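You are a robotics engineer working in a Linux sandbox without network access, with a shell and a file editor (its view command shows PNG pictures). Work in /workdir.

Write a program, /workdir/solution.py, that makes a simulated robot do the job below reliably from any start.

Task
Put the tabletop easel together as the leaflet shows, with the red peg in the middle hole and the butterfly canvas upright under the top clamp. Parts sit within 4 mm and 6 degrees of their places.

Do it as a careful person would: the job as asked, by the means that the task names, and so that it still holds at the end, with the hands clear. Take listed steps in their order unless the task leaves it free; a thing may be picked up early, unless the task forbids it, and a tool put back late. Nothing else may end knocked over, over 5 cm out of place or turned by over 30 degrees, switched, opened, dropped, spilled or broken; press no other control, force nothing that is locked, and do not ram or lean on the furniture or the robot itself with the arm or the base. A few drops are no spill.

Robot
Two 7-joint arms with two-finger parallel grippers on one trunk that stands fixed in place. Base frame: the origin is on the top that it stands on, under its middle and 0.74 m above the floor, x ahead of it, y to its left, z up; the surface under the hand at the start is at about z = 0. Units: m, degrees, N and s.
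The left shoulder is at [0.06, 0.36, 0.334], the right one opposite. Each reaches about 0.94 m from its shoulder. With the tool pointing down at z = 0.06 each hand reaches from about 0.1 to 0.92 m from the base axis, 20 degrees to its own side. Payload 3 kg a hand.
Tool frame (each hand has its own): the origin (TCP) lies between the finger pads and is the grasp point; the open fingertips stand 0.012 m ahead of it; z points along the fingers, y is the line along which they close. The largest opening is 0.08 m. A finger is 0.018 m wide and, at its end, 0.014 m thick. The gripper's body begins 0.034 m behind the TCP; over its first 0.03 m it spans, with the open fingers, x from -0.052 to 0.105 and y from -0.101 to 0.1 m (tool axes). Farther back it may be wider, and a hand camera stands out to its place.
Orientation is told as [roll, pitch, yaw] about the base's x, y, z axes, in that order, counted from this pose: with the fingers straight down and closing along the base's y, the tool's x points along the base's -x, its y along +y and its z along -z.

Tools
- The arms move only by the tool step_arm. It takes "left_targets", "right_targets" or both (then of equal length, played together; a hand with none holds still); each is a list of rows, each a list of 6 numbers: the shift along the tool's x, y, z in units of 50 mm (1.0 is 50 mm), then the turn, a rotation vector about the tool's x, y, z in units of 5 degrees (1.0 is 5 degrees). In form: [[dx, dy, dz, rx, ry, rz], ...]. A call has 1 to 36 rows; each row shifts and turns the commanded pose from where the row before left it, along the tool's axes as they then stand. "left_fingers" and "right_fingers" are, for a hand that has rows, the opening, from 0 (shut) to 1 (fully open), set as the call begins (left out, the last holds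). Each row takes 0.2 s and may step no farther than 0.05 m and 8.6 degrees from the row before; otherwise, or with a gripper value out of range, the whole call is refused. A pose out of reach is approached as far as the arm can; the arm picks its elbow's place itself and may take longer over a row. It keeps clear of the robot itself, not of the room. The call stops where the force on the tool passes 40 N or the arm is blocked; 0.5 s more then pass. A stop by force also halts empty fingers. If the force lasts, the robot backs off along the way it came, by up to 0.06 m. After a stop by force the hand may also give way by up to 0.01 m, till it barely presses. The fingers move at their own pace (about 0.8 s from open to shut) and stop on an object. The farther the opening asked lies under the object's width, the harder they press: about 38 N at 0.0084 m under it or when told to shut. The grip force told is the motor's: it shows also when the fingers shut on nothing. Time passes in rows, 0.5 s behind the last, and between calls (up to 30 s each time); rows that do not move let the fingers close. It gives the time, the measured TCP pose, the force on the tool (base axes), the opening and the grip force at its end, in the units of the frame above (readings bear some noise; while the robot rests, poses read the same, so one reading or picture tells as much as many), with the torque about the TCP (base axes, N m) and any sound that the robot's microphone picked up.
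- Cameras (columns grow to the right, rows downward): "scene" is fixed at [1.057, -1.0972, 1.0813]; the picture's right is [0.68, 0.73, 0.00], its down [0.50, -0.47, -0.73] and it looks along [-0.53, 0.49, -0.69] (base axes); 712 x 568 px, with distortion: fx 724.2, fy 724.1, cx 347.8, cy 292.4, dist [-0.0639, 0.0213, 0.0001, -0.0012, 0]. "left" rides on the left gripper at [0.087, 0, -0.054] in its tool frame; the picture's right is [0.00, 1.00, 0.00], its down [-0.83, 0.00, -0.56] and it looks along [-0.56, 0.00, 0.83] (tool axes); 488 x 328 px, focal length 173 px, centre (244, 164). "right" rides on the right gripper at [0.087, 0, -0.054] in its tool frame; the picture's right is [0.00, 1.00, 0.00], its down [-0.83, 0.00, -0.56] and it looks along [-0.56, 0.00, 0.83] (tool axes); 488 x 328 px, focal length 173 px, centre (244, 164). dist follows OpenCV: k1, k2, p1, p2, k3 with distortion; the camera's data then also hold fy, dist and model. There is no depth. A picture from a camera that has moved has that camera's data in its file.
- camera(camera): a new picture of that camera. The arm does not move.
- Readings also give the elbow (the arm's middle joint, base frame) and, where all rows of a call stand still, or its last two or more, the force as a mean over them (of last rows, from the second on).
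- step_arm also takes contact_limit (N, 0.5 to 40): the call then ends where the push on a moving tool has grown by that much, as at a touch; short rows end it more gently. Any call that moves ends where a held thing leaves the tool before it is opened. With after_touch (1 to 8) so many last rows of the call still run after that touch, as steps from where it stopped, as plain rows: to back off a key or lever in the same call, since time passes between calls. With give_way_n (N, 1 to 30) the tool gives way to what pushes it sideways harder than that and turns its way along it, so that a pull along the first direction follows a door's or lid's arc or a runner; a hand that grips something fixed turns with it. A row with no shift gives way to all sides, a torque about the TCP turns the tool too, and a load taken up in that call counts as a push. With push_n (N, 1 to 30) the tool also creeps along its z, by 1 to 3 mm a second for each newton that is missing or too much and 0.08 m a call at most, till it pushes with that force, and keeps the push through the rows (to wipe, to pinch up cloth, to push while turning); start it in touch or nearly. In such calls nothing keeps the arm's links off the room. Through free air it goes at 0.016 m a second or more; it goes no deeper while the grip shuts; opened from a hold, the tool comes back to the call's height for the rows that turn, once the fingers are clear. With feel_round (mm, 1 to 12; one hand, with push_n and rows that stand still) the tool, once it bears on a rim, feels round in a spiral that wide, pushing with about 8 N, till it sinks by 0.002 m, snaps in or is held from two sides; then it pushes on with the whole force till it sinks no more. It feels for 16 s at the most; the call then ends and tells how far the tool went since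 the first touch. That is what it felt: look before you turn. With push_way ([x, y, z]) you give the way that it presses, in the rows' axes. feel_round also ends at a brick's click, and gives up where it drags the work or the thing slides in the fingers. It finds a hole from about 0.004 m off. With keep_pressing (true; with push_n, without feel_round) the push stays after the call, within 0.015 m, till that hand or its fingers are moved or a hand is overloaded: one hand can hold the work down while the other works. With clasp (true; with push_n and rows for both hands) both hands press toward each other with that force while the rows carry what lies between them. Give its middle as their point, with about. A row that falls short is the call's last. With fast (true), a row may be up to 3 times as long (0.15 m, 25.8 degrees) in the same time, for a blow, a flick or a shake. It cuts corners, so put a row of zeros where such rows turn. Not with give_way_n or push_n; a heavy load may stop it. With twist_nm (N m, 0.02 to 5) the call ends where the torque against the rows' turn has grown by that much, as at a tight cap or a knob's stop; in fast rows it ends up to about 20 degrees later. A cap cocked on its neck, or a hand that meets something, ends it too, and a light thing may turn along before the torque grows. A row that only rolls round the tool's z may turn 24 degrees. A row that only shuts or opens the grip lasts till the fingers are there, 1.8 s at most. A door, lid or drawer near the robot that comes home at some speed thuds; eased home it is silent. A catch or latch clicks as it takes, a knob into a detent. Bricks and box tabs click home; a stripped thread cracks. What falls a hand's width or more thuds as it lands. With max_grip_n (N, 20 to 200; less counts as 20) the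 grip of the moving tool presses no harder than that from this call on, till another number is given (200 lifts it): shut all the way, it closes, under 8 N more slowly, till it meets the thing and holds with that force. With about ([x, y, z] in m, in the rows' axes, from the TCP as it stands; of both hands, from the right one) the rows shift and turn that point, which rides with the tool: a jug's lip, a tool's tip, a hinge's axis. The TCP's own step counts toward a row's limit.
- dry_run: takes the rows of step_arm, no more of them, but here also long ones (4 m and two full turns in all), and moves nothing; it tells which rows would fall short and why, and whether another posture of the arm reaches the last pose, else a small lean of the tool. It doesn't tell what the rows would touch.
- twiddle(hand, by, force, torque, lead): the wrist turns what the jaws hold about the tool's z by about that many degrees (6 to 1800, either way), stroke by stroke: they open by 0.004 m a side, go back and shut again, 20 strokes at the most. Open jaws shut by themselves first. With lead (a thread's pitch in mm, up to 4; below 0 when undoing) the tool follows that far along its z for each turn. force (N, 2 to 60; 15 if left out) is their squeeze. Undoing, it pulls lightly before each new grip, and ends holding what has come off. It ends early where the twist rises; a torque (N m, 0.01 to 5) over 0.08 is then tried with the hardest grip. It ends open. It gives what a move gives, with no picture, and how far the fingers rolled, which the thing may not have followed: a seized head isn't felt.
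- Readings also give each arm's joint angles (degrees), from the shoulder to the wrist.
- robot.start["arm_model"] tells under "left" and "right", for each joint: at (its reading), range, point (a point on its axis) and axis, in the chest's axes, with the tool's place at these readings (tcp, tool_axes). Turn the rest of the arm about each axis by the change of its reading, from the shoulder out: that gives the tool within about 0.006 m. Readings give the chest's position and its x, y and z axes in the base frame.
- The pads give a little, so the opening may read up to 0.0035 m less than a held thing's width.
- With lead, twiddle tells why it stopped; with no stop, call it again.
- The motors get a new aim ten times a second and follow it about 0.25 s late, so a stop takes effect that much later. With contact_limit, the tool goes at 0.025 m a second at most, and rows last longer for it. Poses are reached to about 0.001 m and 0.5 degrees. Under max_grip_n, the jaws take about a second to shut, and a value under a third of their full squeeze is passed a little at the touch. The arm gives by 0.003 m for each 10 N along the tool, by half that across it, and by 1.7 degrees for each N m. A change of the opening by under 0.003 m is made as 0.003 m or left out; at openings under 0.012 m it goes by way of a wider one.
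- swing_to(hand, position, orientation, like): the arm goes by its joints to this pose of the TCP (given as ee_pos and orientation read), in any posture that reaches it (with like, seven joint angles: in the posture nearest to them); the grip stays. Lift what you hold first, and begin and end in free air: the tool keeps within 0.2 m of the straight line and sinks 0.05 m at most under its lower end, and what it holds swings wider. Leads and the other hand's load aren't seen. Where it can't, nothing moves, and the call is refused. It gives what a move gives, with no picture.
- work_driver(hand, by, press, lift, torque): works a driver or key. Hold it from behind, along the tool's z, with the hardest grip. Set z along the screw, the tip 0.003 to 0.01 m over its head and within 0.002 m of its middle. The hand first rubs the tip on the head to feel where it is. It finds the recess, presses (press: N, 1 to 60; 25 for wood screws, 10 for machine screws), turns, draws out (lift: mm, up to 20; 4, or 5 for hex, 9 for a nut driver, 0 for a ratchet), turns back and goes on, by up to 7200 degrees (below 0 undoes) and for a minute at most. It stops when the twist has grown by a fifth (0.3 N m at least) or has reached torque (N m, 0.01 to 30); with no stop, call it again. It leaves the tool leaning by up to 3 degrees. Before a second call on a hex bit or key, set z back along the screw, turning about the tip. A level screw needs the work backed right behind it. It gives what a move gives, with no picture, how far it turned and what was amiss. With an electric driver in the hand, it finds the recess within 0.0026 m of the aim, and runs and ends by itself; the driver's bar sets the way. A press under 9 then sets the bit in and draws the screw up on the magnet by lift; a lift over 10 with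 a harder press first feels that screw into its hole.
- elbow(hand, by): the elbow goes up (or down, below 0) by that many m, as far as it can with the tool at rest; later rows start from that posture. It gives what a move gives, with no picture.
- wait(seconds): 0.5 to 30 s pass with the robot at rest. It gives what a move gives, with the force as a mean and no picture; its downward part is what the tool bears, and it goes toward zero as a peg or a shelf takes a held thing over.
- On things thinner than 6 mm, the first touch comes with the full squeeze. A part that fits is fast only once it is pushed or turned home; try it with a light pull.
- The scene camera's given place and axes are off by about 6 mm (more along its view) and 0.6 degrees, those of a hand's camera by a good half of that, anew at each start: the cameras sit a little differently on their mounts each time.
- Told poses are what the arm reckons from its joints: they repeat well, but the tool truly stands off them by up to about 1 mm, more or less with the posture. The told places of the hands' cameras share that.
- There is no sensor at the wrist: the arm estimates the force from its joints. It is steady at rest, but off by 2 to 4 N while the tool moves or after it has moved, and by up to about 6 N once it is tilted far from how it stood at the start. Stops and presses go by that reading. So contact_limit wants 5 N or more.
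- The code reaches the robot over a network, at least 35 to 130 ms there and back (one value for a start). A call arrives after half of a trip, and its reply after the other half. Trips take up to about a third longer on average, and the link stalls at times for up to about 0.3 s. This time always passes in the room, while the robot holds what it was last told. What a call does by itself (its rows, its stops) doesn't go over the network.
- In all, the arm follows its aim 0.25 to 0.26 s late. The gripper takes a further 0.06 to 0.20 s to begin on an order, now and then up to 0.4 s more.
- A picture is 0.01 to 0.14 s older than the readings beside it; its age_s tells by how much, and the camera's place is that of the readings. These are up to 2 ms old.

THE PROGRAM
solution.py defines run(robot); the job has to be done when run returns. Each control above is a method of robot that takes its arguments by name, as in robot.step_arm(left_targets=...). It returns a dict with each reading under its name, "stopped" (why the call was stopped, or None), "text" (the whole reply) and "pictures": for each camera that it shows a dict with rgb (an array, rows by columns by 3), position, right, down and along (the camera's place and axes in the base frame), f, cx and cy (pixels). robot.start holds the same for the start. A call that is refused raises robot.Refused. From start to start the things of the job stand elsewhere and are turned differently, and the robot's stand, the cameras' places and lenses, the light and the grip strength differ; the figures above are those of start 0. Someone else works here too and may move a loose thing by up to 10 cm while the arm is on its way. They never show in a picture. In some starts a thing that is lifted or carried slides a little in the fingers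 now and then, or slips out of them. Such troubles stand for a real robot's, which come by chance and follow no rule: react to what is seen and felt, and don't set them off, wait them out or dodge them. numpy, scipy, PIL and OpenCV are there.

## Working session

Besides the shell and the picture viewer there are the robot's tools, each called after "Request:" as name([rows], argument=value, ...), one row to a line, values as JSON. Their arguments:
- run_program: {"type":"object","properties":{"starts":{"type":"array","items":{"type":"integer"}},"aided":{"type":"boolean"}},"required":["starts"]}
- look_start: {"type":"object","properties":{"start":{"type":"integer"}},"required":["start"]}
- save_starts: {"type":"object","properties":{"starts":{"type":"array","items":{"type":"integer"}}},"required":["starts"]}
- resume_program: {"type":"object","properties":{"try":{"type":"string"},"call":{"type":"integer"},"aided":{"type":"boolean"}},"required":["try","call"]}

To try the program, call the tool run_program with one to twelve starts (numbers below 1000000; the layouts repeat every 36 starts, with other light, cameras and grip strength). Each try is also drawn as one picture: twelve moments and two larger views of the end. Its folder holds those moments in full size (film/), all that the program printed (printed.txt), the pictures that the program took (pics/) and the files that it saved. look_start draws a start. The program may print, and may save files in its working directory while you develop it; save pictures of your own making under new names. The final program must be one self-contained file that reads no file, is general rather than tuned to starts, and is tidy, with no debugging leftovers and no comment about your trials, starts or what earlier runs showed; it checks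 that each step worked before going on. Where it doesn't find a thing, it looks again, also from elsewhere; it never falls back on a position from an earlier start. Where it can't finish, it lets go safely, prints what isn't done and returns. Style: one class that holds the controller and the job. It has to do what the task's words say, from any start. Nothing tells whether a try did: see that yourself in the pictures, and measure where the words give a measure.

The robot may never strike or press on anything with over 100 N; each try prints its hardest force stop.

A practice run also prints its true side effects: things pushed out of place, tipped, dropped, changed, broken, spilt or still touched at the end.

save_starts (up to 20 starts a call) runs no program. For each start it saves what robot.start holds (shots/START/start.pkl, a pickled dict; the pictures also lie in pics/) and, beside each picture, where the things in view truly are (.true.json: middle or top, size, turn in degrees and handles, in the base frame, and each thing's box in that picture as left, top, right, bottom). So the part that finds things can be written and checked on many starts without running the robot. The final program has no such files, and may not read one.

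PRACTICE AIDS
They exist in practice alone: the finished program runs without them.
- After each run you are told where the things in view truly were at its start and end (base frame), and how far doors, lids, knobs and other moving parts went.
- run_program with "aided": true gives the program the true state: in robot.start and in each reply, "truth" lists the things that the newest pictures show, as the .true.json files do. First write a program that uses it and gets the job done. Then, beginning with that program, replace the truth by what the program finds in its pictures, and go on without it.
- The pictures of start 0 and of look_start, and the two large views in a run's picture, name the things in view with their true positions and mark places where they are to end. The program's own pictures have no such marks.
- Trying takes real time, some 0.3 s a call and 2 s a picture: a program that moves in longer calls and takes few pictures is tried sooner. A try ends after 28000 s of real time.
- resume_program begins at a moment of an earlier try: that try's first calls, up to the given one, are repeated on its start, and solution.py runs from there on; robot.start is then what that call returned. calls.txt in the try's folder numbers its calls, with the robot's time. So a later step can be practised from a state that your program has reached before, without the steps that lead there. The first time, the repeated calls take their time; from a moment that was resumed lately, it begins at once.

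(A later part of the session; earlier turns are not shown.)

View /workdir/v/m.png

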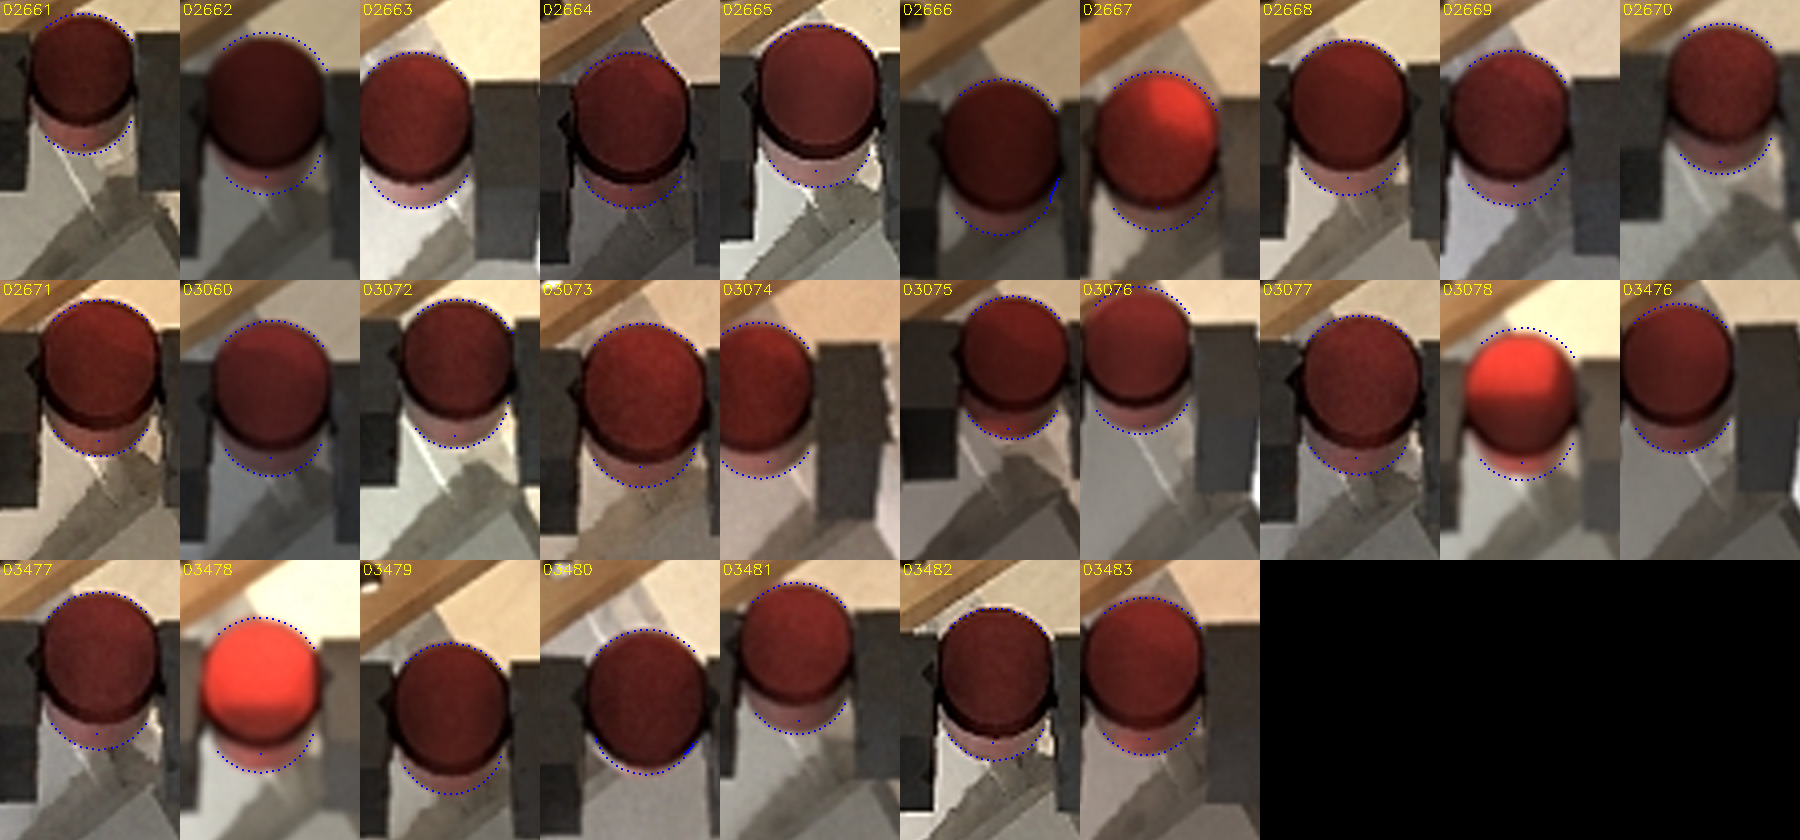

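Request:
run_program(starts=[84,85,86,87,88,89,90,91], aided=true)

```text
start 84: the program ran to its end; ended at 372 s after 177 calls; force stops 0; side effects: none; picture: runs/048_start84/film.png
truly, at the start (base frame, m): easel foot middle [0.384, -0.606, 0.035], turned -159.0 degrees; easel mast middle [0.313, -0.251, 0.021], turned 179.0 degrees; ledge peg middle [0.385, -0.132, 0.015], turned 89.0 degrees; canvas ledge middle [0.431, -0.315, 0.019], turned -36.0 degrees; butterfly canvas middle [0.249, -0.189, 0.071], turned 89.0 degrees; top clamp middle [0.444, -0.188, 0.014], turned 9.0 degrees; easel leaflet middle [0.111, -0.715, 0.133], turned 82.0 degrees; easel parts board middle [0.328, -0.251, 0.01], turned 89.0 degrees
truly, at the end (base frame, m): easel foot middle [0.371, -0.689, 0.035], turned -170.0 degrees; easel mast middle [0.38, -0.74, 0.169], turned -170.0 degrees; ledge peg middle [0.377, -0.72, 0.114], turned -164.0 degrees; canvas ledge middle [0.377, -0.724, 0.135], turned -170.0 degrees; butterfly canvas middle [0.379, -0.731, 0.205], turned -170.0 degrees; top clamp middle [0.383, -0.755, 0.272], turned -170.0 degrees; easel leaflet middle [0.111, -0.715, 0.133], turned 82.0 degrees; easel parts board middle [0.328, -0.251, 0.01], turned 89.0 degrees
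The easel is put together.
built 6 cpu 54

start 85: the program ran to its end; ended at 1854 s after 724 calls; force stops 0; side effects: none; picture: runs/048_start85/film.png
truly, at the start (base frame, m): easel foot middle [0.275, -0.609, 0.035], turned 171.0 degrees; easel mast middle [0.32, -0.252, 0.021], turned 179.0 degrees; ledge peg middle [0.392, -0.134, 0.015], turned 89.0 degrees; canvas ledge middle [0.438, -0.362, 0.018], turned 125.0 degrees; butterfly canvas middle [0.256, -0.191, 0.071], turned 89.0 degrees; top clamp middle [0.398, -0.202, 0.02], turned 89.0 degrees; easel parts board middle [0.335, -0.252, 0.01], turned 89.0 degrees
truly, at the end (base frame, m): easel foot middle [0.373, -0.687, 0.035], turned -171.0 degrees; easel mast middle [0.381, -0.738, 0.169], turned 9.0 degrees; ledge peg middle [0.395, -0.132, 0.015], turned 87.0 degrees; canvas ledge middle [0.438, -0.362, 0.018], turned 125.0 degrees; butterfly canvas middle [0.256, -0.19, 0.071], turned 89.0 degrees; top clamp middle [0.398, -0.202, 0.02], turned 89.0 degrees; easel parts board middle [0.335, -0.252, 0.01], turned 89.0 degrees
Setback: no clear way was found.
An outlook is left out: a pose is out of reach.
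An outlook is left out: a pose is out of reach.
Setback: no clear way was found.
An outlook is left out: a pose is out of reach.
An outlook is left out: a pose is out of reach.
Setback: no clear way was found.
An outlook is left out: a pose is out of reach.
An outlook is left out: a pose is out of reach.
Setback: no clear way was found.
Setback: no clear way was found.
An outlook is left out: a pose is out of reach.
Setback: no clear way was found.
Setback: the peg cannot reach its place as it is held.
Setback: no clear way was found.
An outlook is left out: a pose is out of reach.
Setback: no clear way was found.
An outlook is left out: a pose is out of reach.
Setback: no clear way was found.
An outlook is left out: a pose is out of reach.
Setback: no clear way was found.
An outlook is left out: a pose is out of reach.
Setback: no clear way was found.
An outlook is left out: a pose is out of reach.
Setback: no clear way was found.
Setback: the peg cannot reach its place as it is held.
Setback: no clear way was found.
Setback: the peg cannot reach its place as it is held.
Setback: no clear way was found.
Setback: the peg cannot reach its place as it is held.
Setback: no clear way was found.
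An outlook is left out: a pose is out of reach.
Setback: no clear way was found.
An outlook is left out: a pose is out of reach.
Setback: no clear way was found.
Setback: the peg cannot reach its place as it is held.
Setback: no clear way was found.
An outlook is left out: a pose is out of reach.
Setback: no clear way was found.
An outlook is left out: a pose is out of reach.
Setback: no clear way was found.
An outlook is left out: a pose is out of reach.
Setback: no clear way was found.
Setback: the peg cannot reach its place as it is held.
Setback: no clear way was found.
Stopped: the peg would not go into its place. Not in place: peg, ledge, canvas, clamp.
built 2 cpu 928

start 86: the program ran to its end; ended at 152 s after 57 calls; force stops 0; side effects: none; picture: runs/048_start86/film.png
truly, at the start (base frame, m): easel foot middle [0.305, -0.611, 0.035], turned -37.0 degrees; easel mast middle [0.331, -0.253, 0.021], turned -177.0 degrees; ledge peg middle [0.393, -0.13, 0.015], turned 93.0 degrees; canvas ledge middle [0.415, -0.329, 0.019], turned 93.0 degrees; butterfly canvas middle [0.263, -0.197, 0.071], turned 93.0 degrees; top clamp middle [0.437, -0.205, 0.017], turned 80.0 degrees; easel parts board middle [0.346, -0.253, 0.01], turned 93.0 degrees; easel leaflet middle [0.036, -0.739, 0.133], turned 90.0 degrees
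truly, at the end (base frame, m): easel foot middle [0.305, -0.611, 0.035], turned -37.0 degrees; easel mast middle [0.331, -0.253, 0.021], turned -177.0 degrees; ledge peg middle [0.393, -0.13, 0.015], turned 93.0 degrees; canvas ledge middle [0.415, -0.329, 0.019], turned 93.0 degrees; butterfly canvas middle [0.263, -0.197, 0.071], turned 93.0 degrees; top clamp middle [0.437, -0.205, 0.017], turned 80.0 degrees; easel parts board middle [0.346, -0.253, 0.01], turned 93.0 degrees
Setback: no clear way was found.
An outlook is left out: no clear way was found.
An outlook is left out: no clear way was found.
An outlook is left out: no clear way was found.
An outlook is left out: no clear way was found.
An outlook is left out: no clear way was found.
An outlook is left out: no clear way was found.
An outlook is left out: no clear way was found.
An outlook is left out: no clear way was found.
An outlook is left out: no clear way was found.
An outlook is left out: no clear way was found.
An outlook is left out: no clear way was found.
An outlook is left out: no clear way was found.
An outlook is left out: no clear way was found.
An outlook is left out: no clear way was found.
Stopped: the foot is not to be found. Not in place: foot, mast, peg, ledge, canvas, clamp.
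built 0 cpu 164

start 87: the program ran to its end; ended at 1559 s after 570 calls; force stops 0; side effects: none; picture: runs/048_start87/film.png
truly, at the start (base frame, m): easel foot middle [0.296, -0.585, 0.035], turned -7.0 degrees; easel mast middle [0.318, -0.211, 0.021], turned 172.0 degrees; ledge peg middle [0.404, -0.102, 0.015], turned 82.0 degrees; canvas ledge middle [0.425, -0.358, 0.018], turned -155.0 degrees; butterfly canvas middle [0.262, -0.142, 0.071], turned 82.0 degrees; top clamp middle [0.441, -0.193, 0.016], turned -32.0 degrees; easel parts board middle [0.333, -0.213, 0.01], turned 82.0 degrees; easel leaflet middle [0.073, -0.724, 0.133], turned 92.0 degrees
truly, at the end (base frame, m): easel foot middle [0.374, -0.689, 0.035], turned -170.0 degrees; easel mast middle [0.318, -0.211, 0.021], turned 172.0 degrees; ledge peg middle [0.404, -0.102, 0.015], turned 82.0 degrees; canvas ledge middle [0.425, -0.358, 0.018], turned -155.0 degrees; butterfly canvas middle [0.262, -0.142, 0.071], turned 82.0 degrees; top clamp middle [0.441, -0.193, 0.016], turned -32.0 degrees; easel parts board middle [0.333, -0.213, 0.01], turned 82.0 degrees
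 left out: a pose is out of reach.
Setback: no clear way was found.
An outlook is left out: a pose is out of reach.
An outlook is left out: a pose is out of reach.
Setback: no clear way was found.
An outlook is left out: a pose is out of reach.
An outlook is left out: a pose is out of reach.
Setback: no clear way was found.
An outlook is left out: a pose is out of reach.
An outlook is left out: a pose is out of reach.
Setback: no clear way was found.
An outlook is left out: a pose is out of reach.
An outlook is left out: a pose is out of reach.
Setback: no clear way was found.
An outlook is left out: a pose is out of reach.
An outlook is left out: a pose is out of reach.
Setback: no clear way was found.
An outlook is left out: a pose is out of reach.
An outlook is left out: a pose is out of reach.
Setback: no clear way was found.
An outlook is left out: a pose is out of reach.
An outlook is left out: a pose is out of reach.
Setback: no clear way was found.
An outlook is left out: no clear way was found.
An outlook is left out: a pose is out of reach.
Setback: no clear way was found.
An outlook is left out: no clear way was found.
An outlook is left out: a pose is out of reach.
Setback: no clear way was found.
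An outlook is left out: no clear way was found.
An outlook is left out: a pose is out of reach.
Setback: no clear way was found.
An outlook is left out: no clear way was found.
An outlook is left out: a pose is out of reach.
Setback: no clear way was found.
An outlook is left out: no clear way was found.
An outlook is left out: a pose is out of reach.
Setback: no clear way was found.
An outlook is left out: no clear way was found.
An outlook is left out: a pose is out of reach.
Setback: no clear way was found.
An outlook is left out: no clear way was found.
An outlook is left out: a pose is out of reach.
Setback: no clear way was found.
An outlook is left out: no clear way was found.
An outlook is left out: a pose is out of reach.
Setback: no clear way was found.
An outlook is left out: no clear way was found.
An outlook is left out: a pose is out of reach.
Setback: no clear way was found.
An outlook is left out: no clear way was found.
An outlook is left out: a pose is out of reach.
Setback: no clear way was found.
An outlook is left out: no clear way was found.
An outlook is left out: a pose is out of reach.
Setback: no clear way was found.
Stopped: the mast would not go into its place. Not in place: mast, peg, ledge, canvas, clamp.
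built 1 cpu 955

start 88: the program ran to its end; ended at 1646 s after 816 calls; force stops 0; side effects: none; picture: runs/048_start88/film.png
truly, at the start (base frame, m): easel foot middle [0.289, -0.606, 0.035], turned -61.0 degrees; easel mast middle [0.317, -0.266, 0.021], turned -166.0 degrees; ledge peg middle [0.355, -0.133, 0.015], turned 104.0 degrees; canvas ledge middle [0.462, -0.327, 0.019], turned -52.0 degrees; butterfly canvas middle [0.239, -0.224, 0.071], turned 104.0 degrees; top clamp middle [0.408, -0.183, 0.019], turned 140.0 degrees; easel parts board middle [0.331, -0.263, 0.01], turned 104.0 degrees; easel leaflet middle [0.031, -0.727, 0.133], turned 94.0 degrees
truly, at the end (base frame, m): easel foot middle [0.289, -0.606, 0.035], turned -61.0 degrees; easel mast middle [0.277, -0.013, 0.008], turned -90.0 degrees; ledge peg middle [0.355, -0.133, 0.015], turned 104.0 degrees; canvas ledge middle [0.462, -0.327, 0.019], turned -52.0 degrees; butterfly canvas middle [0.239, -0.224, 0.071], turned 104.0 degrees; top clamp middle [0.408, -0.183, 0.019], turned 140.0 degrees; easel leaflet middle [0.031, -0.727, 0.133], turned 94.0 degrees; easel parts board middle [0.331, -0.263, 0.01], turned 104.0 degrees
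Setback: the mast slipped out of the fingers.
An outlook is left out: a pose is out of reach.
An outlook is left out: a pose is out of reach.
Setback: the foot lies where it cannot be gripped.
Setback: the foot lies where it cannot be gripped.
Setback: the foot lies where it cannot be gripped.
An outlook is left out: no clear way was found.
Setback: the foot lies where it cannot be gripped.
Setback: the foot lies where it cannot be gripped.
Setback: the foot lies where it cannot be gripped.
An outlook is left out: no clear way was found.
Setback: the foot lies where it cannot be gripped.
Setback: the foot lies where it cannot be gripped.
Setback: the foot lies where it cannot be gripped.
Setback: the foot lies where it cannot be gripped.
An outlook is left out: no clear way was found.
Setback: the foot lies where it cannot be gripped.
An outlook is left out: no clear way was found.
Setback: the foot lies where it cannot be gripped.
An outlook is left out: no clear way was found.
Setback: the foot lies where it cannot be gripped.
An outlook is left out: no clear way was found.
Setback: the foot lies where it cannot be gripped.
Setback: the foot lies where it cannot be gripped.
Setback: the foot lies where it cannot be gripped.
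An outlook is left out: no clear way was found.
Setback: the foot lies where it cannot be gripped.
Setback: the foot lies where it cannot be gripped.
Setback: the foot lies where it cannot be gripped.
An outlook is left out: no clear way was found.
Setback: the foot lies where it cannot be gripped.
An outlook is left out: no clear way was found.
Setback: the foot lies where it cannot be gripped.
An outlook is left out: no clear way was found.
Setback: the foot lies where it cannot be gripped.
An outlook is left out: no clear way was found.
Setback: the foot lies where it cannot be gripped.
Stopped: the foot would not go into its place. Not in place: foot, mast, peg, ledge, canvas, clamp.
built 0 cpu 698

start 89: the program ran to its end; ended at 1529 s after 668 calls; force stops 0; side effects: none; picture: runs/048_start89/film.png
truly, at the start (base frame, m): easel foot middle [0.307, -0.623, 0.035], turned 16.0 degrees; easel mast middle [0.325, -0.232, 0.021], turned 176.0 degrees; ledge peg middle [0.402, -0.117, 0.015], turned 86.0 degrees; canvas ledge middle [0.442, -0.318, 0.019], turned -157.0 degrees; butterfly canvas middle [0.264, -0.168, 0.071], turned 86.0 degrees; top clamp middle [0.404, -0.185, 0.02], turned 86.0 degrees; easel parts board middle [0.34, -0.233, 0.01], turned 86.0 degrees
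truly, at the end (base frame, m): easel foot middle [0.381, -0.69, 0.035], turned -170.0 degrees; easel mast middle [0.325, -0.232, 0.021], turned 176.0 degrees; ledge peg middle [0.402, -0.117, 0.015], turned 86.0 degrees; canvas ledge middle [0.442, -0.318, 0.019], turned -157.0 degrees; butterfly canvas middle [0.264, -0.168, 0.071], turned 86.0 degrees; top clamp middle [0.404, -0.185, 0.02], turned 86.0 degrees; easel parts board middle [0.34, -0.233, 0.01], turned 86.0 degrees
 left out: a pose is out of reach.
Setback: no clear way was found.
An outlook is left out: a pose is out of reach.
An outlook is left out: a pose is out of reach.
Setback: no clear way was found.
An outlook is left out: a pose is out of reach.
An outlook is left out: a pose is out of reach.
Setback: no clear way was found.
An outlook is left out: a pose is out of reach.
An outlook is left out: a pose is out of reach.
Setback: no clear way was found.
An outlook is left out: a pose is out of reach.
An outlook is left out: a pose is out of reach.
Setback: no clear way was found.
An outlook is left out: a pose is out of reach.
An outlook is left out: a pose is out of reach.
Setback: no clear way was found.
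An outlook is left out: a pose is out of reach.
An outlook is left out: a pose is out of reach.
Setback: no clear way was found.
An outlook is left out: a pose is out of reach.
An outlook is left out: a pose is out of reach.
Setback: no clear way was found.
An outlook is left out: a pose is out of reach.
An outlook is left out: a pose is out of reach.
Setback: no clear way was found.
An outlook is left out: a pose is out of reach.
An outlook is left out: a pose is out of reach.
Setback: no clear way was found.
An outlook is left out: a pose is out of reach.
An outlook is left out: a pose is out of reach.
Setback: no clear way was found.
An outlook is left out: a pose is out of reach.
An outlook is left out: a pose is out of reach.
Setback: no clear way was found.
An outlook is left out: a pose is out of reach.
An outlook is left out: a pose is out of reach.
Setback: no clear way was found.
An outlook is left out: a pose is out of reach.
An outlook is left out: a pose is out of reach.
Setback: no clear way was found.
An outlook is left out: a pose is out of reach.
An outlook is left out: a pose is out of reach.
Setback: no clear way was found.
An outlook is left out: a pose is out of reach.
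An outlook is left out: a pose is out of reach.
Setback: no clear way was found.
An outlook is left out: a pose is out of reach.
An outlook is left out: a pose is out of reach.
Setback: no clear way was found.
An outlook is left out: a pose is out of reach.
An outlook is left out: a pose is out of reach.
Setback: no clear way was found.
An outlook is left out: a pose is out of reach.
An outlook is left out: a pose is out of reach.
Setback: no clear way was found.
Stopped: the mast would not go into its place. Not in place: mast, peg, ledge, canvas, clamp.
built 1 cpu 812

start 90: the program ran to its end; ended at 1598 s after 568 calls; force stops 0; side effects: none; picture: runs/048_start90/film.png
truly, at the start (base frame, m): easel foot middle [0.27, -0.543, 0.035], turned 101.0 degrees; easel mast middle [0.317, -0.235, 0.021], turned -176.0 degrees; ledge peg middle [0.378, -0.111, 0.015], turned 94.0 degrees; canvas ledge middle [0.429, -0.338, 0.019], turned 77.0 degrees; butterfly canvas middle [0.248, -0.18, 0.071], turned 94.0 degrees; top clamp middle [0.446, -0.168, 0.013], turned -41.0 degrees; easel parts board middle [0.332, -0.234, 0.01], turned 94.0 degrees
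truly, at the end (base frame, m): easel foot middle [0.371, -0.691, 0.035], turned -169.0 degrees; easel mast middle [0.317, -0.235, 0.021], turned -176.0 degrees; ledge peg middle [0.378, -0.111, 0.015], turned 94.0 degrees; canvas ledge middle [0.429, -0.338, 0.019], turned 77.0 degrees; butterfly canvas middle [0.248, -0.18, 0.071], turned 94.0 degrees; top clamp middle [0.446, -0.168, 0.013], turned -41.0 degrees; easel parts board middle [0.332, -0.234, 0.01], turned 94.0 degrees
 left out: a pose is out of reach.
Setback: no clear way was found.
An outlook is left out: no clear way was found.
An outlook is left out: a pose is out of reach.
Setback: no clear way was found.
An outlook is left out: no clear way was found.
An outlook is left out: a pose is out of reach.
Setback: no clear way was found.
An outlook is left out: no clear way was found.
An outlook is left out: a pose is out of reach.
Setback: no clear way was found.
An outlook is left out: no clear way was found.
An outlook is left out: a pose is out of reach.
Setback: no clear way was found.
An outlook is left out: no clear way was found.
An outlook is left out: a pose is out of reach.
Setback: no clear way was found.
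An outlook is left out: no clear way was found.
An outlook is left out: a pose is out of reach.
Setback: no clear way was found.
An outlook is left out: no clear way was found.
An outlook is left out: a pose is out of reach.
Setback: no clear way was found.
An outlook is left out: no clear way was found.
An outlook is left out: a pose is out of reach.
Setback: no clear way was found.
An outlook is left out: no clear way was found.
An outlook is left out: a pose is out of reach.
Setback: no clear way was found.
An outlook is left out: no clear way was found.
An outlook is left out: a pose is out of reach.
Setback: no clear way was found.
An outlook is left out: no clear way was found.
An outlook is left out: a pose is out of reach.
Setback: no clear way was found.
An outlook is left out: no clear way was found.
An outlook is left out: a pose is out of reach.
Setback: no clear way was found.
An outlook is left out: no clear way was found.
An outlook is left out: a pose is out of reach.
Setback: no clear way was found.
An outlook is left out: no clear way was found.
An outlook is left out: a pose is out of reach.
Setback: no clear way was found.
An outlook is left out: no clear way was found.
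An outlook is left out: a pose is out of reach.
Setback: no clear way was found.
An outlook is left out: no clear way was found.
An outlook is left out: a pose is out of reach.
Setback: no clear way was found.
An outlook is left out: no clear way was found.
An outlook is left out: a pose is out of reach.
Setback: no clear way was found.
An outlook is left out: no clear way was found.
An outlook is left out: a pose is out of reach.
Setback: no clear way was found.
Stopped: the mast would not go into its place. Not in place: mast, peg, ledge, canvas, clamp.
built 1 cpu 975

start 91: the program ran to its end; ended at 1522 s after 473 calls; force stops 0; side effects: none; picture: runs/048_start91/film.png
truly, at the start (base frame, m): easel foot middle [0.339, -0.611, 0.035], turned -17.0 degrees; easel mast middle [0.308, -0.228, 0.021], turned 176.0 degrees; ledge peg middle [0.386, -0.114, 0.015], turned 86.0 degrees; canvas ledge middle [0.4, -0.328, 0.019], turned -87.0 degrees; butterfly canvas middle [0.248, -0.164, 0.071], turned 86.0 degrees; top clamp middle [0.445, -0.177, 0.013], turned -95.0 degrees; easel parts board middle [0.323, -0.23, 0.01], turned 86.0 degrees; easel leaflet middle [0.068, -0.706, 0.133], turned 99.0 degrees
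truly, at the end (base frame, m): easel foot middle [0.339, -0.611, 0.035], turned -17.0 degrees; easel mast middle [0.308, -0.228, 0.021], turned 176.0 degrees; ledge peg middle [0.386, -0.114, 0.015], turned 86.0 degrees; canvas ledge middle [0.4, -0.328, 0.019], turned -87.0 degrees; butterfly canvas middle [0.248, -0.164, 0.071], turned 86.0 degrees; top clamp middle [0.445, -0.177, 0.013], turned -95.0 degrees; easel leaflet middle [0.068, -0.706, 0.133], turned 99.0 degrees; easel parts board middle [0.323, -0.23, 0.01], turned 86.0 degrees
s out of reach.
An outlook is left out: a pose is out of reach.
An outlook is left out: no clear way was found.
An outlook is left out: no clear way was found.
An outlook is left out: no clear way was found.
An outlook is left out: a pose is out of reach.
An outlook is left out: a pose is out of reach.
An outlook is left out: a pose is out of reach.
An outlook is left out: a pose is out of reach.
Setback: the foot lies where it cannot be gripped.
An outlook is left out: a pose is out of reach.
An outlook is left out: a pose is out of reach.
An outlook is left out: no clear way was found.
An outlook is left out: no clear way was found.
An outlook is left out: no clear way was found.
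An outlook is left out: a pose is out of reach.
An outlook is left out: a pose is out of reach.
An outlook is left out: a pose is out of reach.
An outlook is left out: a pose is out of reach.
Setback: the foot lies where it cannot be gripped.
An outlook is left out: a pose is out of reach.
An outlook is left out: a pose is out of reach.
An outlook is left out: no clear way was found.
An outlook is left out: no clear way was found.
An outlook is left out: no clear way was found.
An outlook is left out: a pose is out of reach.
An outlook is left out: a pose is out of reach.
An outlook is left out: a pose is out of reach.
An outlook is left out: a pose is out of reach.
Setback: the foot lies where it cannot be gripped.
An outlook is left out: a pose is out of reach.
An outlook is left out: a pose is out of reach.
An outlook is left out: no clear way was found.
An outlook is left out: no clear way was found.
An outlook is left out: no clear way was found.
An outlook is left out: a pose is out of reach.
An outlook is left out: a pose is out of reach.
An outlook is left out: a pose is out of reach.
An outlook is left out: a pose is out of reach.
Setback: the foot lies where it cannot be gripped.
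An outlook is left out: a pose is out of reach.
An outlook is left out: a pose is out of reach.
An outlook is left out: no clear way was found.
An outlook is left out: no clear way was found.
An outlook is left out: no clear way was found.
An outlook is left out: a pose is out of reach.
An outlook is left out: a pose is out of reach.
An outlook is left out: a pose is out of reach.
An outlook is left out: a pose is out of reach.
Setback: the foot lies where it cannot be gripped.
Stopped: the foot would not go into its place. Not in place: foot, mast, peg, ledge, canvas, clamp.
built 0 cpu 1042
```

```bash
cd /workdir; ls dev; wc -l dev/core.py dev/job.py; ls runs | tail -20
```

```text
all.pkl
all36.pkl
arm.py
b20.pkl
base.py
core.py
core_v2.py
core_v3.py
core_v4.py
core_v5.py
core_v6.py
dry.py
e1.py
e2.py
e3.py
e4.py
e5.py
e6.py
easel.py
easel_v1.py
ed.py
exp_corner.py
exp_peg.py
fit1.py
fit2.py
foot.pkl
geo.py
job.py
job_v2.py
job_v3.py
job_v4.py
job_v5.py
job_v6.py
kin.py
log.py
mk.sh
mont.py
n.sh
off.py
plan.py
plan1.py
plan2.py
pm.py
poses.pkl
rect.py
show.py
t.py
t1.py
t10.py
t11.py
t12.py
t13.py
t14.py
t15.py
t16.py
t17.py
t18.py
t19.py
t2.py
t20.py
t21.py
t22.py
t23.py
t24.py
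t25.py
t26.py
t27.py
t28.py
t29.py
t3.py
t30.py
t31.py
t32.py
t33.py
t34.py
t35.py
t36.py
t37.py
t4.py
t40.py
t41.py
t42.py
t43.py
t44.py
t45.py
t46.py
t47.py
t48.py
t49.py
t5.py
t50.py
t51.py
t52.py
t53.py
t54.py
t55.py
t56.py
t57.py
t58.py
t59.py
t6.py
t60.py
t61.py
t62.py
t7.py
t8.py
t9.py
top.py
tr.py
tr.sh
tt.py
vis.py
x1.py
x2.py
x3.py
x4.py
x5.py
  917 dev/core.py
  433 dev/job.py
 1350 total
036_start78
037_start78
038_start77
039_start77
040_start77
041_start77
042_start77
043_start77
044_start77
045_start78
046_start78
047_start78
048_start84
048_start85
048_start86
048_start87
048_start88
048_start89
048_start90
048_start91
```

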